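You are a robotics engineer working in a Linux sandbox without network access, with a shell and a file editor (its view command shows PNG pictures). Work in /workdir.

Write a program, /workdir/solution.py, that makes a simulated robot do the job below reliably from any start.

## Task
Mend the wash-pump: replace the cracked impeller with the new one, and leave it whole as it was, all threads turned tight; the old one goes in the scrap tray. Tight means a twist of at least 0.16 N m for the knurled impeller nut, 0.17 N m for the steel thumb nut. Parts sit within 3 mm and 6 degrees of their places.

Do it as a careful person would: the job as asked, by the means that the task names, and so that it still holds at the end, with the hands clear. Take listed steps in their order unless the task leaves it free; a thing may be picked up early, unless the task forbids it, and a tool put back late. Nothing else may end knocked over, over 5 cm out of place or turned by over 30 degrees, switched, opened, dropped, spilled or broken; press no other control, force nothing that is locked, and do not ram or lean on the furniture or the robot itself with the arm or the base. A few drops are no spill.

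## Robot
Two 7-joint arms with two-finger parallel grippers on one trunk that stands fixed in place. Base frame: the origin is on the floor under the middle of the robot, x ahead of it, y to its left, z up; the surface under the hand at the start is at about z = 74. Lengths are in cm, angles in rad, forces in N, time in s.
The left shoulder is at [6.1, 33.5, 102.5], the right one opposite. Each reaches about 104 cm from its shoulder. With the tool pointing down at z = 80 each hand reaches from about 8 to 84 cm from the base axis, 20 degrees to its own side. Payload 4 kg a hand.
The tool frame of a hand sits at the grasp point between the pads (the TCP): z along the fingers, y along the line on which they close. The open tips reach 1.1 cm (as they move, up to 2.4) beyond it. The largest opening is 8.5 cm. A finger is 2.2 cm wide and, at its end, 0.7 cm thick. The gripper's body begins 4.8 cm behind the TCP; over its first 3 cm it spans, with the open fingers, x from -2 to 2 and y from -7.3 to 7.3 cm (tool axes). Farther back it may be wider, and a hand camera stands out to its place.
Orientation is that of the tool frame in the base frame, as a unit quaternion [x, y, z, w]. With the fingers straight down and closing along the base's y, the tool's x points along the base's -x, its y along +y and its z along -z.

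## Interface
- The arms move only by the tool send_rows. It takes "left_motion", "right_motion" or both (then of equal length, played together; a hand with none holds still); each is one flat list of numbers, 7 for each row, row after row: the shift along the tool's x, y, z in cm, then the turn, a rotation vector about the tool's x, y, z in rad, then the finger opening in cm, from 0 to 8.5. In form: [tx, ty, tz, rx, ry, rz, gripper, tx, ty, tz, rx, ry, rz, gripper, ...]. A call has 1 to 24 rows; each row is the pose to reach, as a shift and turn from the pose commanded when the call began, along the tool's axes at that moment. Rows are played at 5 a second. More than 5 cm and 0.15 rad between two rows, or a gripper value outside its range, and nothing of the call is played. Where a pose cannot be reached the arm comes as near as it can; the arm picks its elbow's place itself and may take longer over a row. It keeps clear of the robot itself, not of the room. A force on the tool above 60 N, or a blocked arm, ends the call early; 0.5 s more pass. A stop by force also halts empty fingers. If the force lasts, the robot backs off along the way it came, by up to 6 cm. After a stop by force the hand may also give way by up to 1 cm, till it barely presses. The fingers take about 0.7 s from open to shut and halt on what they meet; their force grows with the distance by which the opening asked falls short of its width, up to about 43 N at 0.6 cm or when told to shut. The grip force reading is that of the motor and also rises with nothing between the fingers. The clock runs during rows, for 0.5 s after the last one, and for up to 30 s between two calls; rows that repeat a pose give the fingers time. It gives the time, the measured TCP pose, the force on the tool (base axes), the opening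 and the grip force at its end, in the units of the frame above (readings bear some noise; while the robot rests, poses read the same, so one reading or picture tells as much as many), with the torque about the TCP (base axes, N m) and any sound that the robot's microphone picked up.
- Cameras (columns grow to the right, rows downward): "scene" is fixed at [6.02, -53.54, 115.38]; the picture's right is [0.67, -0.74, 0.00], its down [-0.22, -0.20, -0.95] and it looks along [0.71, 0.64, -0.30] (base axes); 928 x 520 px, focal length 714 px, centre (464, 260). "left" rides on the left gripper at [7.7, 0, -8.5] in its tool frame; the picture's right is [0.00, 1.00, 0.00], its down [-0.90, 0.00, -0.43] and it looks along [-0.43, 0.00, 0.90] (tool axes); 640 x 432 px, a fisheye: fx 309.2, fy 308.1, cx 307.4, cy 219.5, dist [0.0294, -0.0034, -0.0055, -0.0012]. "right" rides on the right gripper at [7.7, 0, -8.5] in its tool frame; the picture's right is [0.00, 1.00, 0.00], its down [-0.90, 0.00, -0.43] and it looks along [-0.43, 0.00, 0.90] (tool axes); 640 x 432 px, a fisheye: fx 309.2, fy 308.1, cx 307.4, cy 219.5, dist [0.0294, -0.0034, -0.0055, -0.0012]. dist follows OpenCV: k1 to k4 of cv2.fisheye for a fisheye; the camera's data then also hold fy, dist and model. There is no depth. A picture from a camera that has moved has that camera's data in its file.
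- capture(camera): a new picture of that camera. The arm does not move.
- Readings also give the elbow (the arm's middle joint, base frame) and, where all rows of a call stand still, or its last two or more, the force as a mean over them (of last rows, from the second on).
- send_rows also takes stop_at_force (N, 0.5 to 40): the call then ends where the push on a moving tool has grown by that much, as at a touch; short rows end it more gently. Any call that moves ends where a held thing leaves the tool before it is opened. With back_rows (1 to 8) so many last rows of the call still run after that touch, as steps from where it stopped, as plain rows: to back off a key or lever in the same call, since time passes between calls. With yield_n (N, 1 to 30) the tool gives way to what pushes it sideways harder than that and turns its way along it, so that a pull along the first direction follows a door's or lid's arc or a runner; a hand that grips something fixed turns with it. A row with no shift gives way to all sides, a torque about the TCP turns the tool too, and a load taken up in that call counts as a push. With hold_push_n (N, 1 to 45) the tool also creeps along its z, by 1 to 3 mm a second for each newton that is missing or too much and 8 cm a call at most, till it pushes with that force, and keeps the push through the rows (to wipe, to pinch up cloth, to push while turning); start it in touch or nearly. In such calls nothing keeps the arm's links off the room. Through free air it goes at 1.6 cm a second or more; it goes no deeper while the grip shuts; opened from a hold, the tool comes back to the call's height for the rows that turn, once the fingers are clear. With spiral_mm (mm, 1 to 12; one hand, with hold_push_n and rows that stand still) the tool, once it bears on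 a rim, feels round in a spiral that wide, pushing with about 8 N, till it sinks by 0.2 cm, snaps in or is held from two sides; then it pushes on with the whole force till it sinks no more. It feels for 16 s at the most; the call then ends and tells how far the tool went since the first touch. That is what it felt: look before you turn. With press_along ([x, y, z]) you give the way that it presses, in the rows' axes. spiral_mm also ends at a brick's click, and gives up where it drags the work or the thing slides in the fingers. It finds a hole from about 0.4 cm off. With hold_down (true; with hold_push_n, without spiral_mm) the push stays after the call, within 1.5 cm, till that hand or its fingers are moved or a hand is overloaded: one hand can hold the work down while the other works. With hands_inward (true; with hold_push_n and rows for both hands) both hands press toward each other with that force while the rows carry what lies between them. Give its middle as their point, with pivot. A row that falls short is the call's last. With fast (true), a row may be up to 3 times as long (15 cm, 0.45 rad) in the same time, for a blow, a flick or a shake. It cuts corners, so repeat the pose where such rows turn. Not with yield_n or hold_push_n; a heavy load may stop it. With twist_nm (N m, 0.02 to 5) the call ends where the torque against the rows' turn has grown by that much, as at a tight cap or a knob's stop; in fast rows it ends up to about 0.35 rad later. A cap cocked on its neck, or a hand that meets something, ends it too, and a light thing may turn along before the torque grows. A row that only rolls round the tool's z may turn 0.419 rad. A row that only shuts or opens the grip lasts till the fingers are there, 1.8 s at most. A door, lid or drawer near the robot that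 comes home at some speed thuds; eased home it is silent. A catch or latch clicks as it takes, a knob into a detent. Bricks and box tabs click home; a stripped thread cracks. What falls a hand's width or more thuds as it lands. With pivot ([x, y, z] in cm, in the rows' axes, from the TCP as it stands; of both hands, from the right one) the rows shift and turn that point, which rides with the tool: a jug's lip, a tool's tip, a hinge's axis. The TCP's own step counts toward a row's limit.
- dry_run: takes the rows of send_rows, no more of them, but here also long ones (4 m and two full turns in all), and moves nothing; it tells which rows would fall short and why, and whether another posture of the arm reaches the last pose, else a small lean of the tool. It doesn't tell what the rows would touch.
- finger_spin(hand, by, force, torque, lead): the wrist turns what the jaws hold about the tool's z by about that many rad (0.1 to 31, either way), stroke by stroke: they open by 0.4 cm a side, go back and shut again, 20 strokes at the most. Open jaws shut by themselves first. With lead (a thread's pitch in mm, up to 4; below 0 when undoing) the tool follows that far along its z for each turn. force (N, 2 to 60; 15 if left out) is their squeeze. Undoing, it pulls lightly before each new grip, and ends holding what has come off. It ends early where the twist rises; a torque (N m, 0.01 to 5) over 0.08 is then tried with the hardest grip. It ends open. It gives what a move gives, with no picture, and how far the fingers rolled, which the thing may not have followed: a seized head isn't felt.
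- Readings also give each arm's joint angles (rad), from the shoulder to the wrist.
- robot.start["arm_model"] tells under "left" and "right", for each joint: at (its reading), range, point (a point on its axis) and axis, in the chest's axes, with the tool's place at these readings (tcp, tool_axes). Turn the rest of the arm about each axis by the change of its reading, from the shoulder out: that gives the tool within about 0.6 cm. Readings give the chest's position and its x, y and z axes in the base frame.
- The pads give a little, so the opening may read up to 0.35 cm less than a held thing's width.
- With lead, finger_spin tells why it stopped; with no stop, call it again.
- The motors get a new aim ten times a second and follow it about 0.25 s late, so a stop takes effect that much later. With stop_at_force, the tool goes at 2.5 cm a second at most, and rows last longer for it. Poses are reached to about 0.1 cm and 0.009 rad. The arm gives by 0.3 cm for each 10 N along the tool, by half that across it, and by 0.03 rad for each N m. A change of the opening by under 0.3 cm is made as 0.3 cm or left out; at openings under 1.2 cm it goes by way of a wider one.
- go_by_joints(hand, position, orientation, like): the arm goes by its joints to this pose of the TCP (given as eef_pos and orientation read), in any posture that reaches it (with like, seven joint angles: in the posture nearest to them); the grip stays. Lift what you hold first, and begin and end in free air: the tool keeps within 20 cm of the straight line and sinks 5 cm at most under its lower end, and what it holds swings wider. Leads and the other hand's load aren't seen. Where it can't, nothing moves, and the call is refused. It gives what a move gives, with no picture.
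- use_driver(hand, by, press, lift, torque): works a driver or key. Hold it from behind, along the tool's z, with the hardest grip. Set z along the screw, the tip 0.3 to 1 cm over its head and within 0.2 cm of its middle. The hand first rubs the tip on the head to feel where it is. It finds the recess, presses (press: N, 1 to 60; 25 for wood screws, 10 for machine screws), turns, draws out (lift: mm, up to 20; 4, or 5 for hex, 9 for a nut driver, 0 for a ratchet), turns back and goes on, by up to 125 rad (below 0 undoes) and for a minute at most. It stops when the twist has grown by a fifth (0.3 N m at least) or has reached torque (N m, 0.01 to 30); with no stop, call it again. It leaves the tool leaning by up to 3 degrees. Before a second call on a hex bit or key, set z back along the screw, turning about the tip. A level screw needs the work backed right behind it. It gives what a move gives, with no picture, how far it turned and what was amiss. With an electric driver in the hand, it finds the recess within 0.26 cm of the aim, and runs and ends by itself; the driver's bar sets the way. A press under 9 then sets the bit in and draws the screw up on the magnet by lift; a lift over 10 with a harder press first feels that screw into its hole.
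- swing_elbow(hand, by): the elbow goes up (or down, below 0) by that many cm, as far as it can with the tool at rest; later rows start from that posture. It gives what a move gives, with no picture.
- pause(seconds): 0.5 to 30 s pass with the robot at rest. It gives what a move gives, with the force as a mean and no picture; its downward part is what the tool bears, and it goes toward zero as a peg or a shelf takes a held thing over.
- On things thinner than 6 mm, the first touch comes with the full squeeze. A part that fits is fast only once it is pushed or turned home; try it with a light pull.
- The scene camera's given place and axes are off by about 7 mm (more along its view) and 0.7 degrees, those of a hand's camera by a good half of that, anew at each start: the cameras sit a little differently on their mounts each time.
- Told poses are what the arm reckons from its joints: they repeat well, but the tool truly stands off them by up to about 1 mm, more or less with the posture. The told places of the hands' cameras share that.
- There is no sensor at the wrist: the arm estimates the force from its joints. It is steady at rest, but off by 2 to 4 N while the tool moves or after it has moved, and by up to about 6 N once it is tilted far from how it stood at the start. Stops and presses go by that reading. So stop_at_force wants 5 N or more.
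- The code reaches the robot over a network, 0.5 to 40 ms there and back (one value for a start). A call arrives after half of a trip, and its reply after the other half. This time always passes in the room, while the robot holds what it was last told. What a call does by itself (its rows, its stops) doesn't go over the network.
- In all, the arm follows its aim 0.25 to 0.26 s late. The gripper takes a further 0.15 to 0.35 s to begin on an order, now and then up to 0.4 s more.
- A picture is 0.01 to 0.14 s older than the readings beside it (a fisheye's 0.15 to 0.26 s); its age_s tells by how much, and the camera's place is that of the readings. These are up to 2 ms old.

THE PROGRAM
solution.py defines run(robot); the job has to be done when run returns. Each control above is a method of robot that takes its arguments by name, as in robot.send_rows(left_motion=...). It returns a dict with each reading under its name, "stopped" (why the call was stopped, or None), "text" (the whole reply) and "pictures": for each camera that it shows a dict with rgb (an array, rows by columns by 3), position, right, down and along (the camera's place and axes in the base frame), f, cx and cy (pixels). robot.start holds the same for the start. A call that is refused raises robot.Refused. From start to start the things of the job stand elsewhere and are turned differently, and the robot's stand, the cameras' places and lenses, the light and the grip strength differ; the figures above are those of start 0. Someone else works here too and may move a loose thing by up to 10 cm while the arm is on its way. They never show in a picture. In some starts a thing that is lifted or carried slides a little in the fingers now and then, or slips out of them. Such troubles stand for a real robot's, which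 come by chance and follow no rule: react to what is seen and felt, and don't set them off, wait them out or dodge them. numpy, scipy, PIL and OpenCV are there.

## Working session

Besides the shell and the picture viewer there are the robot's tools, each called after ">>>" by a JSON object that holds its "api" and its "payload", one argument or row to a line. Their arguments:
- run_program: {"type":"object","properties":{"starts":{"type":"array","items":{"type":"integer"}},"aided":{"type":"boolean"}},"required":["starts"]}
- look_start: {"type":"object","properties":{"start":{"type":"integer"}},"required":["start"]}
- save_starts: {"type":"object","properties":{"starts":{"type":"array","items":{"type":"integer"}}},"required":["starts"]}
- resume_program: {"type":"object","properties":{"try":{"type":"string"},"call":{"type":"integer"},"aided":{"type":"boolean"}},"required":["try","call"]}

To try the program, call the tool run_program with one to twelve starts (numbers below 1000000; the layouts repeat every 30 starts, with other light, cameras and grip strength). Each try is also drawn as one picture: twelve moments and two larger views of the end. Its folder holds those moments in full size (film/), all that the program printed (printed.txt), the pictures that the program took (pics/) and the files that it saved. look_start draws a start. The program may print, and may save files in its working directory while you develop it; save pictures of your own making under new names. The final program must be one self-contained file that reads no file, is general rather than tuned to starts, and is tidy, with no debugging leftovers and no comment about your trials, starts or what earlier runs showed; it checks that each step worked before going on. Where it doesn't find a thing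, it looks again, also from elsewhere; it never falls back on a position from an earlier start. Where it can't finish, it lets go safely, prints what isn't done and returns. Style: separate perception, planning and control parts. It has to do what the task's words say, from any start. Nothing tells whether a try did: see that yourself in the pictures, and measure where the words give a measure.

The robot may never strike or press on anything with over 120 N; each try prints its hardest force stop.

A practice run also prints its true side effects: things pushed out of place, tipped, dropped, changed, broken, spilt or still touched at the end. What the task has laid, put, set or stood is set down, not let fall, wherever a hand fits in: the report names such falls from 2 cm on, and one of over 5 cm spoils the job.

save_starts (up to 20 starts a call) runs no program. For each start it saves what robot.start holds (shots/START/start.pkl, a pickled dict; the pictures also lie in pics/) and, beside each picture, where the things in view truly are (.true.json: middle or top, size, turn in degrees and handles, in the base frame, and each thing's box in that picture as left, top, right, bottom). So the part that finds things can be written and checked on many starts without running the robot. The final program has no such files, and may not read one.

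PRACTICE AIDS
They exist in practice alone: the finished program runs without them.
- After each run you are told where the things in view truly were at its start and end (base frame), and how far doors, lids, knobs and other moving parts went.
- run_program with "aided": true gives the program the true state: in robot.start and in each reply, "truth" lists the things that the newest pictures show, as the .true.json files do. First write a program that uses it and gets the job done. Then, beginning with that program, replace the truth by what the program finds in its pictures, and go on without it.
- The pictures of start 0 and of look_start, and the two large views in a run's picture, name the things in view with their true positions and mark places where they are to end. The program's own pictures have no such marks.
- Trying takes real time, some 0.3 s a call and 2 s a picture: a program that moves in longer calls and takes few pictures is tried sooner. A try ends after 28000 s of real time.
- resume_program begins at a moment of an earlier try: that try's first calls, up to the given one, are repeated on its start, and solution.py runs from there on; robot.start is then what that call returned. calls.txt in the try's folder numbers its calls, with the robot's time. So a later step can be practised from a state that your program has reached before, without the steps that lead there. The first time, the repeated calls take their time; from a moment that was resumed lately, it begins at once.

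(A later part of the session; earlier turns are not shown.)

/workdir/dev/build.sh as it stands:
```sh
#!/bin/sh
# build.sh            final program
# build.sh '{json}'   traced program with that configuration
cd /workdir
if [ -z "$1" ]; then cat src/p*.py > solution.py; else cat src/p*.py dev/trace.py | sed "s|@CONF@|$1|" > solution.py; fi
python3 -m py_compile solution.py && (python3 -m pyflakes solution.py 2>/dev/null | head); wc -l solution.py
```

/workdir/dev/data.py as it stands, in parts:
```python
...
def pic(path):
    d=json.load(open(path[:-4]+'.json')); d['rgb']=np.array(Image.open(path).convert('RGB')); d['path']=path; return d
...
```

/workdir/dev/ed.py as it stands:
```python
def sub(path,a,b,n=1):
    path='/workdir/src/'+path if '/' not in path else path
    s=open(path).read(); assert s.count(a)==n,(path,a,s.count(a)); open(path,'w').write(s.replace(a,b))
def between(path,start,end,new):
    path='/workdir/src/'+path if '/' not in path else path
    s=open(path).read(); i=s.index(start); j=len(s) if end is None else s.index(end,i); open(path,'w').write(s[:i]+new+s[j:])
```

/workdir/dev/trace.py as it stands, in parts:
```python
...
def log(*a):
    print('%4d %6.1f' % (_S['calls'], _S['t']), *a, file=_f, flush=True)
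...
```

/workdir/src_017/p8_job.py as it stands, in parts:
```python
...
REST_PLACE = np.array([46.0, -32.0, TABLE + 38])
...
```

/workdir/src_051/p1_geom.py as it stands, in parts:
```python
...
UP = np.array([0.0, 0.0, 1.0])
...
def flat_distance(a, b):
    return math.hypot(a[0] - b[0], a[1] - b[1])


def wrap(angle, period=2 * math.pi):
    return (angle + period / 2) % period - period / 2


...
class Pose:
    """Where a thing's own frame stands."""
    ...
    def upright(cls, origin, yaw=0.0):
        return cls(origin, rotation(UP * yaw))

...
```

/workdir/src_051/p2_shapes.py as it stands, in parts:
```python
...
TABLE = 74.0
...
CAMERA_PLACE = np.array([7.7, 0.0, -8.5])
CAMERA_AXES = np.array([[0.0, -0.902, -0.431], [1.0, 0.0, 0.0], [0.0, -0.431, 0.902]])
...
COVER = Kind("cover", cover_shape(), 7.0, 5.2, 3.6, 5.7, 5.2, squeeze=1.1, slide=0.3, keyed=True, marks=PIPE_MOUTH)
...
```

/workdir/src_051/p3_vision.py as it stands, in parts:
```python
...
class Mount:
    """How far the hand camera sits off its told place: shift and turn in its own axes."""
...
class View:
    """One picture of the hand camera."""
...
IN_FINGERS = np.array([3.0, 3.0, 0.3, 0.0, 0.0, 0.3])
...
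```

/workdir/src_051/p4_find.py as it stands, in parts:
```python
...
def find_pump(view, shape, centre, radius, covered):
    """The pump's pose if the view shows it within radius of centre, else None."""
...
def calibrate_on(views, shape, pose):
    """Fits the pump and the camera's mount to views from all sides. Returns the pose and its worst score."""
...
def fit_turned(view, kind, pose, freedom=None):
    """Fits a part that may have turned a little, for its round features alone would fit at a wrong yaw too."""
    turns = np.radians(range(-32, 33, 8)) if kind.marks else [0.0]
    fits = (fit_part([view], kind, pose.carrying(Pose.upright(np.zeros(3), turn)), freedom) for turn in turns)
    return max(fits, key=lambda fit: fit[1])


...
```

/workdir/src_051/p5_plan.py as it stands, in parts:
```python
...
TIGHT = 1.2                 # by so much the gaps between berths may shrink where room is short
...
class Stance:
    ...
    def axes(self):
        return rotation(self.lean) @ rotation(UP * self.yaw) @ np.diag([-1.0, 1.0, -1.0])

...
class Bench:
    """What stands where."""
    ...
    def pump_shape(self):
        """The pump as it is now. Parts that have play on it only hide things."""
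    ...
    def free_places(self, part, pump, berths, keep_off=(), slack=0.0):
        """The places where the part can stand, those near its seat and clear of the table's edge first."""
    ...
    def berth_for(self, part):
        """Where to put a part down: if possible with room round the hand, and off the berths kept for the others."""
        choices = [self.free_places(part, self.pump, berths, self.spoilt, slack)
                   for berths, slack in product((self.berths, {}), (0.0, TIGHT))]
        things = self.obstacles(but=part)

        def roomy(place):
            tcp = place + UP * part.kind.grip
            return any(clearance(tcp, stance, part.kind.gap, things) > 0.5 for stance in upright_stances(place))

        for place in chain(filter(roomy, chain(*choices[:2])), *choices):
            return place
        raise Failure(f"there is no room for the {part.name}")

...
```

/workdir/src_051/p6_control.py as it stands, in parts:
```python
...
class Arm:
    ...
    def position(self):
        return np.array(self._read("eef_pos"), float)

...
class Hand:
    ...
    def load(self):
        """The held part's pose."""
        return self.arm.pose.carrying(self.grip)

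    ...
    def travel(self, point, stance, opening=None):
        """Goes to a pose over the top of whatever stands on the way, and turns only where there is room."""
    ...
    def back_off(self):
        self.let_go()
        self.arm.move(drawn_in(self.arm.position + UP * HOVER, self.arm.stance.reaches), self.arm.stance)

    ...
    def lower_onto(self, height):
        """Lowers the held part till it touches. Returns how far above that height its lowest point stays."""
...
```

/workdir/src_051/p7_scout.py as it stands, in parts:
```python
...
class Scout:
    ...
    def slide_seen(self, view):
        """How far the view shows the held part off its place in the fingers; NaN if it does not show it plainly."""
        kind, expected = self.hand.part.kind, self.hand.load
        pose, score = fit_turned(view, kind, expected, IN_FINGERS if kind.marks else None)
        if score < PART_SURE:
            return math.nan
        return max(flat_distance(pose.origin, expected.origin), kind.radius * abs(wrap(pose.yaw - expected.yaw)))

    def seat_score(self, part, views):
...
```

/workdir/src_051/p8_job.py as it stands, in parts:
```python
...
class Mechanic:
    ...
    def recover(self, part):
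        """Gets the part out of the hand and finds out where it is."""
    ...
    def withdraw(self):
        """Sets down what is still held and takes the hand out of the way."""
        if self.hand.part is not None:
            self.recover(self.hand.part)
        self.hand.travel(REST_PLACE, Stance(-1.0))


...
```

View /workdir/my/a.png

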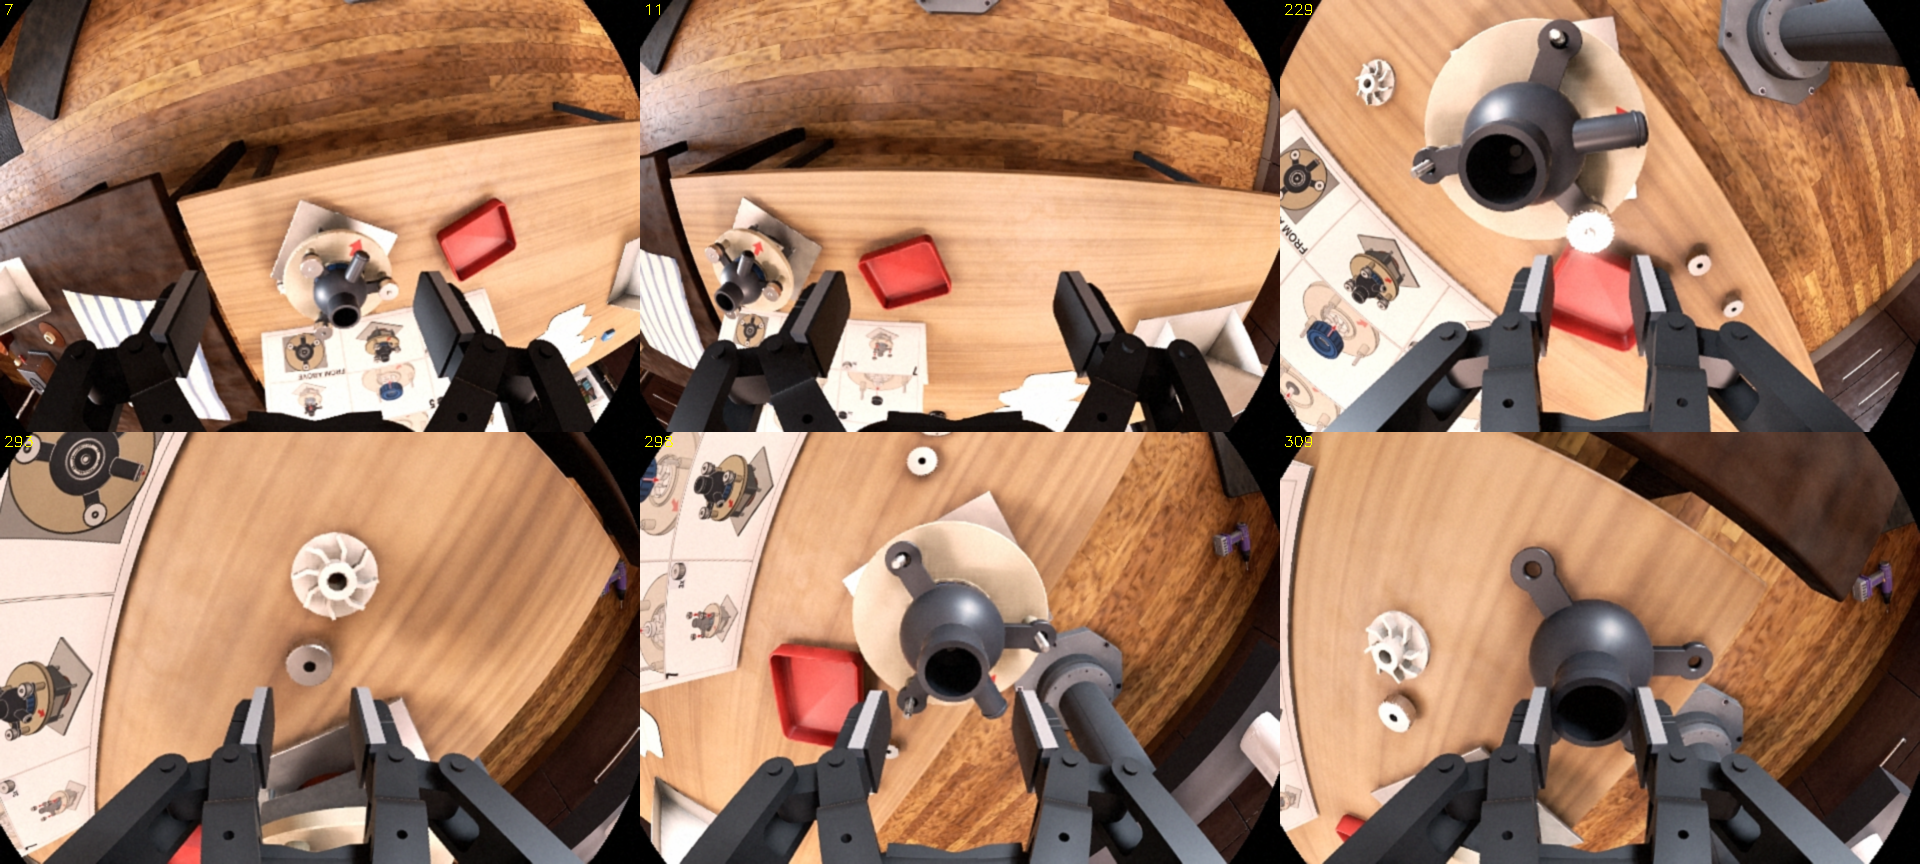

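```bash
cd /workdir; python3 - <<'E'
exec(open('/workdir/dev/ed.py').read())
sub('p7_scout.py','''        return max(flat_distance(pose.origin, expected.origin), kind.radius * abs(wrap(pose.yaw - expected.yaw)))
''','''        turn, drop = abs(wrap(pose.yaw - expected.yaw)), expected.origin[2] - pose.origin[2]
        return max(flat_distance(pose.origin, expected.origin), kind.radius * turn, drop)
''')
sub('p5_plan.py','''        for place in chain(filter(roomy, chain(*choices[:2])), *choices):
''','''        last_resort = self.free_places(part, self.pump, {}, slack=TIGHT)
        for place in chain(filter(roomy, chain(*choices[:2])), *choices, last_resort):
''')
between('p8_job.py','''        """Sets down what is still held and takes''','''        self.hand.travel(REST_PLACE''','''        """Sets down what is still held, if need be where it is, and takes the hand out of the way."""
        try:
            if self.hand.part is not None:
                self.recover(self.hand.part)
        except (Mishap, Failure):
            if self.hand.holding:
                self.hand.lower_onto(TABLE)
            self.hand.back_off()
''')
E
cat > dev/t_156b.py <<'E'
exec(open('/workdir/dev/lib.py').read())
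R='/workdir/runs/051_start156/pics/'
def tcp(v): A=v.told.axes@CAMERA_AXES.T; return v.told.origin-A@CAMERA_PLACE
m=Mount(); b=Bench(); V=[View(pic(R+'%03d_right.png'%n),8.5,m) for n in (55,58,62,65)]; sh=b.pump_shape()
pose=find_pump(V[0],sh,np.array([68.5,-25,74.]),10,True)
for _ in range(2): pose,s=calibrate_on(V,sh,pose)
v=View(pic(R+'309_right.png'),3.5,m); t=tcp(v); e=Pose.upright(t-UP*5.7,pose.yaw)
p,s=fit_turned(v,COVER,e,IN_FINGERS); print('score %.2f flat %.2f turn %.2f drop %.2f'%(s,flat_distance(p.origin,e.origin),7*wrap(p.yaw-e.yaw),e.origin[2]-p.origin[2]))
E
python3 dev/t_156b.py
cat > dev/q_mix.py <<'E'
import sys
_which = int(round(100 * abs(sys._getframe(1).f_locals['m'].arm.position[0]))) % 2
log('PROBE', ('slide', 'slip')[_which])
exec(open('/workdir/dev/q_%s.py' % ('slide', 'slip')[_which]).read(), globals())
E
python3 - <<'E'
import pickle,glob
for n in range(30):
    try: s=pickle.load(open(f'/workdir/shots/{n}/start.pkl','rb')); print(n,int(round(100*abs(s['right_eef_pos'][0])))%2,end='; ')
    except Exception as e: pass
E
dev/build.sh '{"probe":"/workdir/dev/q_mix.py","tmax":3200,"chance":{"steel thumb nut":0.4,"cover":0.3,"else":0.12}}'; awk 'length>120' src/*.py
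```

```text
score 0.77 flat 0.07 turn -0.05 drop 0.84
0 0; 1 0; 2 1; 3 0; 4 0; 5 0; 6 0; 7 0; 8 0; 9 1; 10 0; 11 1; 12 0; 13 0; 14 0; 15 1; 16 1; 17 0; 18 0; 19 1; 20 0; 21 1; 22 1; 23 1; 24 0; 25 0; 26 0; 27 1; 28 0; 29 1; 2285 solution.py
```

>>> {"api": "run_program", "payload": {
  "starts": [6,13,24,26,2,11,16,23],
  "aided": true
}}

```text
start 6: the program ran to its end; ended at 979 s after 537 calls; force stops 0; side effects: none; picture: runs/052_start6/film.png
truly, at the start (base frame, cm): wash pump motor middle [73.3, -31.7, 80.3], turned -123.0 degrees; new impeller middle [77.7, -39.6, 74.9], turned -125.0 degrees; diffuser ring middle [73.2, -31.6, 82.9], turned -123.0 degrees; pump cover middle [73.2, -31.6, 86.5], turned -123.0 degrees; knurled impeller nut middle [73.0, -31.5, 85.5], turned -123.0 degrees; steel thumb nut middle [77.9, -34.7, 85.5], turned -123.0 degrees; steel thumb nut middle [73.4, -25.8, 85.0], turned -123.0 degrees; steel thumb nut middle [67.9, -34.1, 85.0], turned -123.0 degrees; scrap top [76.0, -8.3, 74.4], turned 111.0 degrees; scrap tray middle [76.0, -8.3, 75.4], turned 111.0 degrees
truly, at the end (base frame, cm): wash pump motor middle [68.5, -24.8, 80.0], turned -120.0 degrees; new impeller middle [68.5, -24.9, 82.8], turned -127.0 degrees; thrust collar middle [63.3, 7.6, 74.4], turned -119.0 degrees; diffuser ring middle [67.3, -10.4, 75.0], turned -120.0 degrees; pump cover middle [67.0, -43.7, 76.6], turned -119.0 degrees; knurled impeller nut middle [67.5, -1.0, 74.6], turned 118.0 degrees; steel thumb nut middle [76.0, -34.8, 74.7], turned -68.0 degrees; steel thumb nut middle [65.5, -5.1, 74.7], turned 164.0 degrees; steel thumb nut middle [66.0, 3.6, 74.7], turned 121.0 degrees; cracked impeller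 middle [74.4, -8.6, 75.3], turned 155.0 degrees; scrap top [76.0, -8.3, 74.4], turned 111.0 degrees
truly, parts that move: white mailer tuck flap turns from 90 (shut) to 0 (open) degrees: -0 at the start, -0 to -0 on the way, -0 at the end; white mailer left lid wing turns from 90 (shut) to 0 (open) degrees: 0 at the start, 0 to 0 on the way, 0 at the end
Trying again (thumb nut 1: it is not in the fingers).
Trying again (diffuser ring: it is not in the fingers).
Trying again (new impeller: it does not go on).
Stopped: there is no room for the new impeller.
Not done: fit the new impeller; fit the thrust collar; fit the knurled impeller nut; fit the diffuser ring; fit the cover; fit the thumb nut 1; fit the thumb nut 2; fit the thumb nut 3; put the pump back in its place; look over the finished pump.

start 13: the program ran to its end; ended at 2304 s after 1437 calls; force stops 0; side effects: none; picture: runs/052_start13/film.png
truly, at the start (base frame, cm): wash pump motor middle [71.0, -10.9, 80.0], turned -98.0 degrees; new impeller middle [69.6, -22.9, 74.9], turned -67.0 degrees; diffuser ring middle [71.0, -10.9, 82.6], turned -98.0 degrees; pump cover middle [71.2, -11.0, 86.2], turned -98.0 degrees; steel thumb nut middle [76.7, -11.8, 84.9], turned -98.0 degrees; steel thumb nut middle [68.8, -5.6, 84.9], turned -98.0 degrees; steel thumb nut middle [67.4, -15.5, 84.9], turned -98.0 degrees; scrap top [70.1, 17.3, 74.4], turned -123.0 degrees; scrap tray middle [70.1, 17.3, 75.4], turned -123.0 degrees
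truly, at the end (base frame, cm): wash pump motor middle [71.2, -10.8, 80.0], turned -97.0 degrees; new impeller middle [71.2, -10.8, 82.8], turned -153.0 degrees; diffuser ring middle [71.3, -10.7, 82.6], turned -98.0 degrees; pump cover middle [71.5, -10.9, 86.2], turned -98.0 degrees; steel thumb nut middle [76.9, -11.5, 84.9], turned 42.0 degrees; steel thumb nut middle [69.0, -5.5, 84.9], turned 71.0 degrees; steel thumb nut middle [67.7, -15.4, 84.8], turned 123.0 degrees; cracked impeller middle [68.9, 16.6, 75.3], turned -121.0 degrees; scrap top [70.0, 17.0, 74.4], turned -123.0 degrees
truly, parts that move: white mailer tuck flap turns from 90 (shut) to 0 (open) degrees: -0 at the start, -0 to -0 on the way, -0 at the end; white mailer left lid wing turns from 90 (shut) to 0 (open) degrees: 0 at the start, 0 to 0 on the way, 0 at the end; white mailer lid turns from 90 (shut) to 0 (open) degrees: -0 at the start, -0 to -0 on the way, -0 at the end; white mailer right lid wing turns from 90 (shut) to 0 (open) degrees: 0 at the start, 0 to 0 on the way, 0 at the end
Trying again (thumb nut 1: it is not in the fingers).
Trying again (diffuser ring: it is not in the fingers).
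Trying again (thrust collar: stopped in row 1 (right hand): the held thing left the tool; the commanded pose is now the measured one).
Trying again (new impeller: it does not go on).
Trying again (thrust collar: it is not in the fingers).
Trying again (knurled impeller nut: stopped in row 1 (right hand): the held thing left the tool; the commanded pose is now the measured one).
The knurled impeller nut takes a twist of 0.32 N m.
Trying again (diffuser ring: it is not in the fingers).
Trying again (cover: it does not go on).
Trying again (thumb nut 1: it has slid in the fingers).
The thumb nut 1 takes a twist of 0.33 N m.
The thumb nut 2 takes a twist of 0.32 N m.
The thumb nut 3 takes a twist of 0.32 N m.
The pump is mended.

start 24: the program ran to its end; ended at 2245 s after 1413 calls; force stops 0; side effects: none; picture: runs/052_start24/film.png
truly, at the start (base frame, cm): wash pump motor middle [61.9, -4.5, 80.0], turned -108.0 degrees; new impeller middle [66.2, -21.1, 74.9], turned -101.0 degrees; diffuser ring middle [61.9, -4.5, 82.6], turned -108.0 degrees; pump cover middle [62.2, -4.6, 86.2], turned -108.0 degrees; knurled impeller nut middle [61.9, -4.5, 85.1], turned -108.0 degrees; steel thumb nut middle [67.4, -6.3, 84.9], turned -108.0 degrees; steel thumb nut middle [60.7, 1.2, 84.9], turned -108.0 degrees; steel thumb nut middle [57.6, -8.4, 84.9], turned -108.0 degrees; scrap top [72.9, 16.2, 74.4], turned -57.0 degrees; scrap tray middle [72.9, 16.2, 75.4], turned -57.0 degrees; wash pump leaflet middle [84.7, -23.7, 87.3], turned -93.0 degrees
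truly, at the end (base frame, cm): wash pump motor middle [61.9, -4.5, 80.0], turned -109.0 degrees; new impeller middle [62.0, -4.4, 82.8], turned -100.0 degrees; diffuser ring middle [62.1, -4.4, 82.6], turned -109.0 degrees; pump cover middle [62.2, -4.6, 86.2], turned -110.0 degrees; knurled impeller nut middle [61.9, -4.5, 85.1], turned -71.0 degrees; steel thumb nut middle [67.4, -6.3, 84.9], turned 133.0 degrees; steel thumb nut middle [60.8, 1.2, 84.9], turned 136.0 degrees; steel thumb nut middle [57.6, -8.3, 84.8], turned 12.0 degrees; cracked impeller middle [71.0, 15.3, 75.3], turned 19.0 degrees; scrap top [72.9, 16.2, 74.4], turned -57.0 degrees
truly, parts that move: white mailer left lid wing turns from 90 (shut) to 0 (open) degrees: 0 at the start, 0 to 0 on the way, 0 at the end; white mailer tuck flap turns from 90 (shut) to 0 (open) degrees: -0 at the start, -0 to -0 on the way, -0 at the end; white mailer lid turns from 90 (shut) to 0 (open) degrees: -0 at the start, -0 to -0 on the way, -0 at the end; white mailer right lid wing turns from 90 (shut) to 0 (open) degrees: 0 at the start, 0 to 0 on the way, 0 at the end; white mailer left back ear turns from 90 (shut) to 0 (open) degrees: 0 at the start, 0 to 0 on the way, 0 at the end
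Trying again (thumb nut 1: stopped in row 1 (right hand): the held thing left the tool; the commanded pose is now the measured one).
Trying again (diffuser ring: it is not in the fingers).
Trying again (thrust collar: stopped in row 1 (right hand): the held thing left the tool; the commanded pose is now the measured one).
Trying again (new impeller: stopped in row 1 (right hand): the held thing left the tool; the commanded pose is now the measured one).
Trying again (thrust collar: it is not in the fingers).
Trying again (knurled impeller nut: it does not go on).
The knurled impeller nut takes a twist of 0.35 N m.
Trying again (diffuser ring: it is not in the fingers).
Trying again (cover: it does not go on).
Trying again (thumb nut 1: it does not go on).
The thumb nut 1 takes a twist of 0.29 N m.
The thumb nut 2 takes a twist of 0.29 N m.
The thumb nut 3 takes a twist of 0.32 N m.
The pump is mended.

start 26: the program ran to its end; ended at 2449 s after 1549 calls; force stops 0; side effects: none; picture: runs/052_start26/film.png
truly, at the start (base frame, cm): wash pump motor middle [71.7, -21.1, 80.0], turned -75.0 degrees; new impeller middle [78.1, -33.4, 74.9], turned -91.0 degrees; diffuser ring middle [71.7, -21.1, 82.6], turned -75.0 degrees; pump cover middle [71.9, -21.1, 86.2], turned -75.0 degrees; steel thumb nut middle [77.3, -19.6, 84.9], turned -74.0 degrees; steel thumb nut middle [67.5, -17.1, 84.9], turned -74.0 degrees; steel thumb nut middle [70.2, -26.8, 84.9], turned -74.0 degrees; scrap top [70.4, 8.3, 74.4], turned 117.0 degrees; scrap tray middle [70.4, 8.3, 75.4], turned 117.0 degrees
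truly, at the end (base frame, cm): wash pump motor middle [72.0, -21.2, 80.0], turned -74.0 degrees; diffuser ring middle [72.2, -21.1, 82.6], turned -74.0 degrees; pump cover middle [72.3, -21.1, 86.2], turned -75.0 degrees; steel thumb nut middle [77.6, -19.6, 84.9], turned 167.0 degrees; steel thumb nut middle [67.9, -17.2, 84.9], turned 156.0 degrees; steel thumb nut middle [70.6, -26.8, 84.8], turned -88.0 degrees; cracked impeller middle [69.2, 7.4, 75.3], turned 59.0 degrees; scrap top [70.4, 8.3, 74.4], turned 117.0 degrees
truly, parts that move: white mailer left lid wing turns from 90 (shut) to 0 (open) degrees: 0 at the start, 0 to 0 on the way, 0 at the end; white mailer tuck flap turns from 90 (shut) to 0 (open) degrees: -0 at the start, -0 to -0 on the way, -0 at the end; white mailer lid turns from 90 (shut) to 0 (open) degrees: -0 at the start, -0 to -0 on the way, -0 at the end
Trying again (thumb nut 1: it is not in the fingers).
Trying again (thumb nut 3: the fingers met something on their way down).
Trying again (thumb nut 3: the fingers met something on their way down).
Trying again (thumb nut 3: the fingers met something on their way down).
Trying again (diffuser ring: it is not in the fingers).
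Trying again (knurled impeller nut: it is not in the fingers).
Trying again (new impeller: it is not in the fingers).
Trying again (thrust collar: it does not go on).
Trying again (knurled impeller nut: it does not go on).
The knurled impeller nut takes a twist of 0.38 N m.
Trying again (diffuser ring: it is not in the fingers).
Trying again (cover: it does not go on).
Trying again (thumb nut 1: it has slid in the fingers).
The thumb nut 1 takes a twist of 0.30 N m.
The thumb nut 2 takes a twist of 0.35 N m.
The thumb nut 3 takes a twist of 0.33 N m.
The pump is mended.

start 2: the program ran to its end; ended at 1844 s after 1108 calls; force stops 0; side effects: none; picture: runs/052_start2/film.png
truly, at the start (base frame, cm): wash pump motor middle [69.0, -22.0, 80.0], turned -96.0 degrees; new impeller middle [71.1, -39.2, 74.9], turned -81.0 degrees; diffuser ring middle [69.0, -22.0, 82.6], turned -96.0 degrees; pump cover middle [69.3, -22.0, 86.2], turned -96.0 degrees; steel thumb nut middle [74.8, -22.6, 84.9], turned -96.0 degrees; steel thumb nut middle [66.7, -16.7, 84.9], turned -96.0 degrees; steel thumb nut middle [65.6, -26.7, 84.9], turned -96.0 degrees; scrap top [74.3, 5.1, 74.4], turned -79.0 degrees
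truly, at the end (base frame, cm): wash pump motor middle [67.7, -22.5, 80.0], turned -101.0 degrees; new impeller middle [67.7, -22.5, 82.8], turned -81.0 degrees; diffuser ring middle [67.9, -22.5, 82.6], turned -101.0 degrees; pump cover middle [68.0, -22.6, 86.2], turned -102.0 degrees; steel thumb nut middle [73.4, -23.6, 84.9], turned -11.0 degrees; steel thumb nut middle [65.8, -17.0, 84.9], turned 158.0 degrees; steel thumb nut middle [63.9, -26.9, 84.8], turned -69.0 degrees; cracked impeller middle [73.0, 4.5, 75.3], turned 139.0 degrees; scrap top [74.2, 5.1, 74.4], turned -79.0 degrees
truly, parts that move: white mailer left lid wing turns from 90 (shut) to 0 (open) degrees: 0 at the start, 0 to 0 on the way, 0 at the end; white mailer tuck flap turns from 90 (shut) to 0 (open) degrees: -0 at the start, -0 to -0 on the way, -0 at the end; white mailer lid turns from 90 (shut) to 0 (open) degrees: -0 at the start, -0 to -0 on the way, -0 at the end; white mailer right lid wing turns from 90 (shut) to 0 (open) degrees: 0 at the start, 0 to 0 on the way, 0 at the end
Trying again (thumb nut 1: probe drop).
Trying again (thumb nut 3: probe drop).
The knurled impeller nut takes a twist of 0.37 N m.
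Trying again (cover: probe drop).
Trying again (thumb nut 1: probe drop).
The thumb nut 1 takes a twist of 0.23 N m.
The thumb nut 2 takes a twist of 0.39 N m.
The thumb nut 3 takes a twist of 0.36 N m.
The pump is mended.

start 11: the program ran to its end; ended at 782 s after 422 calls; force stops 0; side effects: none; picture: runs/052_start11/film.png
truly, at the start (base frame, cm): wash pump motor middle [63.5, 1.8, 80.0], turned -84.0 degrees; new impeller middle [61.6, -25.4, 74.9], turned -92.0 degrees; diffuser ring middle [63.5, 1.8, 82.6], turned -84.0 degrees; pump cover middle [63.8, 1.8, 86.2], turned -84.0 degrees; steel thumb nut middle [69.3, 2.4, 84.9], turned -84.0 degrees; steel thumb nut middle [60.1, 6.4, 84.9], turned -84.0 degrees; steel thumb nut middle [61.2, -3.5, 84.9], turned -84.0 degrees; scrap top [78.9, 11.4, 74.4], turned -87.0 degrees; scrap tray middle [78.9, 11.4, 75.4], turned -87.0 degrees
truly, at the end (base frame, cm): wash pump motor middle [60.0, -1.1, 80.0], turned -83.0 degrees; new impeller middle [61.6, -25.4, 74.9], turned -92.0 degrees; thrust collar middle [60.0, -1.1, 84.1], turned -83.0 degrees; diffuser ring middle [60.0, -1.1, 82.6], turned -82.0 degrees; pump cover middle [75.3, -17.9, 76.6], turned 113.0 degrees; knurled impeller nut middle [60.0, -1.1, 85.1], turned -83.0 degrees; steel thumb nut middle [58.5, -18.9, 74.7], turned 175.0 degrees; steel thumb nut middle [53.7, 14.0, 74.7], turned -172.0 degrees; steel thumb nut middle [57.6, -13.6, 74.7], turned -10.0 degrees; cracked impeller middle [60.0, -1.1, 82.8], turned -83.0 degrees; scrap top [78.9, 11.4, 74.4], turned -87.0 degrees
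truly, parts that move: white mailer tuck flap turns from 90 (shut) to 0 (open) degrees: -0 at the start, -0 to -0 on the way, -0 at the end; white mailer left lid wing turns from 90 (shut) to 0 (open) degrees: 0 at the start, 0 to 0 on the way, 0 at the end
Trying again (thumb nut 1: probe drop).
Trying again (cover: probe drop).
Stopped: the cover is not to be found.
Not done: take off the cover; take off the diffuser ring; take off the knurled impeller nut; take off the thrust collar; put the cracked impeller in the scrap tray; fit the new impeller; fit the thrust collar; fit the knurled impeller nut; fit the diffuser ring; fit the cover; fit the thumb nut 1; fit the thumb nut 2; fit the thumb nut 3; put the pump back in its place; look over the finished pump.

start 16: the program crashed; ended at 1810 s after 1047 calls; force stops 0; side effects: wp nut2 is still touched; picture: runs/052_start16/film.png
truly, at the start (base frame, cm): wash pump motor middle [74.4, -24.0, 80.0], turned -26.0 degrees; new impeller middle [82.2, -36.2, 74.9], turned -80.0 degrees; diffuser ring middle [74.4, -24.0, 82.6], turned -26.0 degrees; pump cover middle [74.5, -23.8, 86.2], turned -26.0 degrees; knurled impeller nut middle [74.4, -24.0, 85.1], turned -26.0 degrees; steel thumb nut middle [77.0, -18.8, 84.9], turned -26.0 degrees; steel thumb nut middle [68.6, -24.4, 84.9], turned -26.0 degrees; steel thumb nut middle [77.6, -28.9, 84.9], turned -26.0 degrees; scrap top [65.2, -3.4, 74.4], turned -72.0 degrees; scrap tray middle [65.2, -3.4, 75.4], turned -72.0 degrees
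truly, at the end (base frame, cm): wash pump motor middle [67.9, -23.9, 80.0], turned -26.0 degrees; diffuser ring middle [67.9, -23.8, 82.6], turned -26.0 degrees; pump cover middle [68.1, -23.6, 86.2], turned -26.0 degrees; knurled impeller nut middle [67.9, -23.9, 85.1], turned -145.0 degrees; steel thumb nut middle [70.5, -18.7, 84.9], turned -131.0 degrees; steel thumb nut middle [62.1, -50.0, 75.7], turned 127.0 degrees; steel thumb nut middle [71.2, -28.7, 84.8], turned 159.0 degrees; cracked impeller middle [63.6, -3.2, 75.3], turned -51.0 degrees; scrap top [64.5, -1.5, 74.4], turned -74.0 degrees; wash pump leaflet middle [96.2, -30.1, 87.3], turned -90.0 degrees; striped tea towel middle [90.1, -82.0, 75.1], its own corners [[71.7, -62.8, 75.1], [66.2, -92.3, 75.1], [107.7, -100.4, 75.1], [113.2, -70.9, 75.1]], 100% lying open
truly, parts that move: white mailer left lid wing turns from 90 (shut) to 0 (open) degrees: 0 at the start, 0 to 0 on the way, 0 at the end; white mailer tuck flap turns from 90 (shut) to 0 (open) degrees: -0 at the start, -0 to -0 on the way, -0 at the end
Trying again (thumb nut 2: probe drop).
Trying again (thumb nut 3: probe drop).
Trying again (cover: probe drop).
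The knurled impeller nut takes a twist of 0.38 N m.
The thumb nut 1 takes a twist of 0.30 N m.
Trying again (thumb nut 2: probe drop).
The thumb nut 2 takes a twist of 0.28 N m.
Traceback (most recent call last):
  File "solution.py", line 2270, in run
    try: _run(_Robot(robot))
         ~~~~^^^^^^^^^^^^^^^
  File "solution.py", line 2154, in run
    mechanic.persist(*steps[0][1:])
    ~~~~~~~~~~~~~~~~^^^^^^^^^^^^^^^
  File "<string>", line 25, in _persist2
  File "solution.py", line 2265, in _dev_persist
    return _persist(m, action, part)
  File "solution.py", line 1856, in persist
    return action(part) if part else action()
           ~~~~~~^^^^^^
  File "solution.py", line 2055, in fit
    self.take_upright(part)
    ~~~~~~~~~~~~~~~~~^^^^^^
  File "solution.py", line 2018, in take_upright
    self.tip_over(part)
    ~~~~~~~~~~~~~^^^^^^
  File "solution.py", line 2209, in g
    try: out = f(self, *a, **k)
               ~^^^^^^^^^^^^^^^
  File "solution.py", line 2002, in tip_over
    hand.bring(place + UP * CRUISE, Stance(level.yaw))
    ~~~~~~~~~~^^^^^^^^^^^^^^^^^^^^^^^^^^^^^^^^^^^^^^^^
  File "<string>", line 13, in _slip_bring
IndexError: Cannot choose from an empty sequence

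start 23: the program ran to its end; ended at 2011 s after 1209 calls; force stops 0; side effects: none; picture: runs/052_start23/film.png
truly, at the start (base frame, cm): wash pump motor middle [68.4, -4.4, 80.0], turned -75.0 degrees; new impeller middle [73.3, -29.6, 74.9], turned -93.0 degrees; diffuser ring middle [68.4, -4.4, 82.6], turned -75.0 degrees; pump cover middle [68.7, -4.3, 86.2], turned -75.0 degrees; steel thumb nut middle [74.0, -2.9, 84.9], turned -75.0 degrees; steel thumb nut middle [64.3, -0.3, 84.9], turned -75.0 degrees; steel thumb nut middle [66.9, -10.0, 84.9], turned -75.0 degrees; scrap top [77.0, 14.9, 74.4], turned -74.0 degrees; scrap tray middle [77.0, 14.9, 75.4], turned -74.0 degrees
truly, at the end (base frame, cm): wash pump motor middle [62.2, -5.8, 80.0], turned -75.0 degrees; new impeller middle [62.2, -5.7, 82.8], turned -89.0 degrees; thrust collar middle [62.2, -5.8, 84.1], turned -31.0 degrees; diffuser ring middle [62.2, -5.7, 82.6], turned -67.0 degrees; pump cover middle [71.5, -22.6, 77.2], turned 126.0 degrees; knurled impeller nut middle [62.2, -5.8, 85.1], turned -152.0 degrees; steel thumb nut middle [74.5, -20.4, 74.7], turned -129.0 degrees; steel thumb nut middle [58.1, 13.3, 74.7], turned -155.0 degrees; steel thumb nut middle [53.7, 10.1, 75.2], turned -151.0 degrees; cracked impeller middle [75.3, 14.4, 75.3], turned 169.0 degrees; scrap top [77.0, 14.9, 74.4], turned -73.0 degrees
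truly, parts that move: white mailer tuck flap turns from 90 (shut) to 0 (open) degrees: -0 at the start, -0 to -0 on the way, -0 at the end; white mailer left lid wing turns from 90 (shut) to 0 (open) degrees: 0 at the start, 0 to 0 on the way, 0 at the end; white mailer lid turns from 90 (shut) to 0 (open) degrees: -0 at the start, -0 to -0 on the way, -0 at the end; white mailer left back ear turns from 90 (shut) to 0 (open) degrees: 0 at the start, 0 to 0 on the way, 0 at the end; white mailer right lid wing turns from 90 (shut) to 0 (open) degrees: 0 at the start, 0 to 0 on the way, 0 at the end; white mailer back wall turns from 90 (shut) to 0 (open) degrees: -0 at the start, -0 to -0 on the way, -0 at the end
Trying again (thumb nut 1: probe drop).
Trying again (thumb nut 2: probe drop).
Trying again (thumb nut 2: the fingers met something on their way down).
Trying again (thumb nut 2: something lies on its berth).
Trying again (diffuser ring: it is not in the fingers).
Trying again (diffuser ring: probe drop).
Trying again (thrust collar: probe drop).
The knurled impeller nut takes a twist of 0.45 N m.
Trying again (cover: probe drop).
Stopped: the cover is not to be found.
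Not done: fit the cover; fit the thumb nut 1; fit the thumb nut 2; fit the thumb nut 3; put the pump back in its place; look over the finished pump.
```

```bash
cd /workdir && dev/build.sh && cp -r src src_053 && wc -l src/*.py solution.py && ls runs | tail -12
```

```text
2163 solution.py
    23 src/p0_head.py
    87 src/p1_geom.py
   277 src/p2_shapes.py
   188 src/p3_vision.py
   242 src/p4_find.py
   435 src/p5_plan.py
   311 src/p6_control.py
   249 src/p7_scout.py
   351 src/p8_job.py
  2163 solution.py
  4326 total
051_start162
051_start163
051_start164
051_start165
052_start11
052_start13
052_start16
052_start2
052_start23
052_start24
052_start26
052_start6
```

```bash
cd /workdir && cat src/p7_scout.py
```

```text
# ----------------------------------------------------------------------------
# Looking: taking the camera to where it shows what is needed
# ----------------------------------------------------------------------------

# Places high over the table (x, y), each with the wrist's roll from its middle.
STATIONS = [(56, -32, 2.7), (56, -2, 2.4), (58, 8, 0.7), (62, -18, 1.1), (62, -8, -0.6), (64, -38, -0.2)]
PATCHES = [(60, -42), (72, -28), (58, -18), (72, -4), (60, 8)]


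class Scout:
    """Keeps the bench's knowledge up to date with the hand camera."""

    def __init__(self, hand):
        self.hand = hand
        self.arm = hand.arm
        self.bench = hand.bench
        self.views = []             # the latest ones from round the pump

    def look_from(self, point, roll):
        point = drawn_in(point, lambda place: Stance(0.0).reaches(place) and self.bench.room_to_turn(place))
        self.hand.travel(point, Stance(middle_yaw(point) + roll), None if self.hand.part else WIDE_OPEN)
        return self.arm.look()

    def overviews(self):
        for x, y, roll in STATIONS:
            yield self.look_from(np.array([x, y, TABLE + 32]), roll)

    def look_round(self, centre):
        """Four views of a place, from all sides."""
        point = drawn_in(at_height(centre, TABLE + 23), lambda place: flat_distance(place, SHOULDER) < 65)
        rolls = np.array([2.3, 0.8, -0.7, -2.2]) * (1 if self.arm.stance.yaw > middle_yaw(point) else -1)
        return [self.look_from(point - UP * 0.7 * index, roll) for index, roll in enumerate(rolls)]

    def seek_pump(self):
        """Finds the pump roughly, from high up. Returns the views that it took."""
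        bench, views, pose = self.bench, [], None
        for view in self.overviews():
            views.append(view)
            pose = pose or find_pump(view, bench.pump_shape(), self.arm.position + [10, 0, 0], 24, bench.cover.fitted)
            if pose is not None and len(views) > 1:
                bench.pump = resting(pose)
                return views
        raise Failure("the pump is not to be seen")

    def study_pump(self):
        """Finds the pump exactly, and with it how the camera sits on the hand."""
        bench = self.bench
        for _ in range(4):
            centre = bench.pump.origin
            self.views = self.look_round(centre)
            if not self.fit_pump():
                self.seek_pump()
            elif flat_distance(bench.pump.origin, centre) < 3.0:
                return
        raise Failure("the pump cannot be made out")

    def fit_pump(self):
        bench, mount = self.bench, self.arm.mount
        shape, known = bench.pump_shape(), mount.error
        sightings = (find_pump(view, shape, bench.pump.origin, 14, bench.cover.fitted) for view in self.views)
        for guess in filter(None, chain([bench.pump], sightings)):
            pose, score = calibrate_on(self.views, shape, guess)
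            if score > PUMP_KEPT:
                bench.pump = pose
                return True
            mount.error = known
        return False

    def survey(self):
        """Finds the pump, the tray and the free table top."""
        bench = self.bench
        views = self.seek_pump()
        self.study_pump()
        views += self.views
        self.seek_tray(views)
        bench.table = TableMap(views, bench.pump.origin, [(bench.pump.origin, 13.0), (bench.tray.origin, 10.0)])
        self.views = views

    def seek_tray(self, views):
        for view in chain(views, self.overviews()):
            pose = find_tray(view)
            if pose is not None:
                self.bench.tray = pose
                return
        raise Failure("the scrap tray is not to be seen")

    def track_tray(self):
        """Updates the tray's pose from where the hand is. Tells whether it stood about where it was thought to."""
        bench, view = self.bench, self.arm.look()
        pose, score = fit_shape([view], tray_shape(), bench.tray, TURNING, reaches=(12, 8, 5, 3, 2))
        if score < TRAY_KEPT:
            self.seek_tray([view])
            return False
        moved = flat_distance(pose.origin, bench.tray.origin)
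        bench.tray = pose
        return moved < 1.0

    def sees_in_tray(self, part):
        fits = spot_part(self.arm.look(), part.kind, part.pose, 4.0, lambda _, place: self.bench.in_tray(place))
        return any(score > SEAT_SURE for _, score in fits)

    def track_pump(self, view):
        """Updates the pump's pose from a close view. Tells whether it stood about where it was thought to."""
        bench, hand = self.bench, self.hand
        shape = bench.pump_shape()
        if hand.part is not None:
            held = hand.load.within(bench.pump)
            shape.add(hand.part.kind.shape, held.origin, held.yaw, edges=False)
        pose, score = fit_shape([view], shape, bench.pump, TURNING)
        if score < PUMP_KEPT:
            self.study_pump()
            return False
        moved = flat_distance(pose.origin, bench.pump.origin)
        bench.pump = pose
        return moved < 0.5

    def hover_at_seat(self, part, choose_stance):
        """Brings the open hand over a part on the pump. Returns the stance that it has there."""
        for _ in range(4):
            seat = self.bench.seat_of(part)
            stance = choose_stance(seat)
            self.hand.travel(grasp_point(seat, part.kind, stance) + UP * HOVER, stance, part.kind.gap)
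            if self.track_pump(self.arm.look()):
                return stance
        raise Mishap("the pump is not where it was")

    def sees_standing(self, part):
        """Updates a loose part's pose from where the hand is. Tells whether it stands as it was thought to."""
        score, pose, lie = fit_either_way_up(self.arm.look(), part)
        if score < (PART_SURE if lie.marks else PART_KEPT):
            self.search_elsewhere(part)
            return False
        unchanged = lie is part.kind and flat_distance(pose.origin, part.pose.origin) < 0.6
        part.pose, part.kind = pose, lie
        return unchanged

    def hover_over(self, part, berth):
        """Brings the open hand over a loose part. Returns the stance that it has there."""
        for _ in range(5):
            if len(part.missed) < 3 and not self.bench.ways_to_take(part):
                self.search_elsewhere(part)
            else:
                stance = self.bench.taking_stance(part, self.arm.stance.yaw, berth)
                self.hand.travel(grasp_point(part.pose, part.kind, stance) + UP * HOVER, stance, part.kind.gap)
                if self.sees_standing(part):
                    return stance
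            if part.fitted:
                break
        raise Mishap("it is not where it was")

    def slide_seen(self, view):
        """How far the view shows the held part off its place in the fingers; NaN if it does not show it plainly."""
        kind, expected = self.hand.part.kind, self.hand.load
        pose, score = fit_turned(view, kind, expected, IN_FINGERS if kind.marks else None)
        if score < PART_SURE:
            return math.nan
        turn, drop = abs(wrap(pose.yaw - expected.yaw)), expected.origin[2] - pose.origin[2]
        return max(flat_distance(pose.origin, expected.origin), kind.radius * turn, drop)

    def seat_score(self, part, views):
        seat = self.bench.seat_of(part)
        pose, score = fit_shape(views, part.kind.shape, seat, ON_SEAT, reaches=(3, 2, 2))
        return score if np.linalg.norm(pose.origin - seat.origin) < 0.3 else 0.0

    def confirm_on_pump(self, part):
        view = self.arm.look()
        if not (self.track_pump(view) and self.seat_score(part, [view]) > SEAT_SURE):
            self.search(part, self.bench.seat_of(part))
            if not part.seated:
                raise Mishap("it is not on its seat")

    def seat_sightings(self, part):
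        """Whether the latest views show the part on the pump. For a nut they also tell how far it is undone."""
        for part.turns in (part.turns, THREAD_TURNS, THREAD_TURNS / 2, 0.0):
            score = self.seat_score(part, self.views)
            if score > SEAT_SURE:
                return [Sighting(score + PART_SURE - SEAT_SURE, self.bench.seat_of(part), None)]
        return []

    def loose_sightings(self, part, lies, views, last, radius, floors=(0.0,)):
        """Where the views show the part in one of these lies, on a floor at one of these heights."""
        possible = partial(self.bench.could_stand, part)
        lasts = [Pose.upright(at_height(last.origin, TABLE + floor), last.yaw) for floor in floors]
        return [Sighting(score, pose, lie) for lie, last in product(lies, lasts)
                for pose, score in find_part(views, lie, last, radius, possible)]

    def sightings(self, part, last):
        """Look by look, what may be the part: on its seat, close by, on the pump, or anywhere on the table."""
        near_pump = flat_distance(last.origin, self.bench.pump.origin) < PUMP_RADIUS
        if near_pump:
            self.study_pump()
            yield self.seat_sightings(part)
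        yield self.loose_sightings(part, part.lies, self.look_round(last.origin), last, 18.0)
        if not near_pump:
            self.study_pump()
        floors = (0.0, PLATE_TOP, FLANGE_TOP)
        yield self.loose_sightings(part, part.lies, self.views, self.bench.pump, PUMP_RADIUS, floors)
        yield self.loose_sightings(part, part.lies, list(self.overviews()), last, 45.0)

    def comb_table(self, part):
        """Looks at the table closely, patch by patch, till something is seen that may be the part."""
        for patch in (Pose.upright([x, y, TABLE]) for x, y in PATCHES):
            found = self.loose_sightings(part, part.lies, self.look_round(patch.origin), patch, 18.0)
            if any(trust(part, sighting) > PART_KEPT for sighting in found):
                return found
        return []

    def search(self, part, last):
        """Finds a part that is not at its last pose. It looks on till it sees it plainly, else takes the best guess."""
        part.pose, part.fitted, part.kind = None, False, part.lies[0]
        found = []
        for batch in self.sightings(part, last):
            found += batch
            if any(trust(part, sighting) > PART_PLAIN for sighting in found):
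                break
        if not any(trust(part, sighting) > PART_KEPT for sighting in found):
            found += self.comb_table(part)
        if not found:
            raise Failure(f"the {part.name} is not to be found")
        best = max(found, key=partial(trust, part))
        part.fitted, part.astray = best.lie is None, best.lie is not None
        if part.astray:
            part.pose, part.kind = best.pose, best.lie

    def search_elsewhere(self, part):
        part.missed.append((part.pose.origin, part.kind))
        self.search(part, part.pose)

    def check_round(self, centre):
        """Makes sure of the loose parts near a place, and searches for those that are not where they were."""
        bench, views = self.bench, self.look_round(centre)
        for part in bench.loose(but=bench.old_impeller):
            if flat_distance(part.pose.origin, centre) < part.kind.radius + 13.0:
                seeing = witnesses(views, part.pose.origin, partial(bench.could_stand, part))
                if seeing and fit_part(seeing, part.kind, part.pose)[1] < PART_KEPT:
                    self.search(part, part.pose)

    def find_new_impeller(self):
        """It may stay unseen as long as the pump is not level, for then it can lie under it."""
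        spare, pump = self.bench.new_impeller, self.bench.pump
        found = self.loose_sightings(spare, [spare.kind], self.views, pump, 34.0)
        if pump.level:
            found = found or self.loose_sightings(spare, spare.lies, list(self.overviews()), pump, 45.0)
            found = found or self.comb_table(spare)
            if not found:
                raise Failure(f"the {spare.name} is not to be found")
        _, spare.pose, spare.kind = max(found, key=lambda sighting: sighting.score, default=(0.0, None, spare.kind))
```

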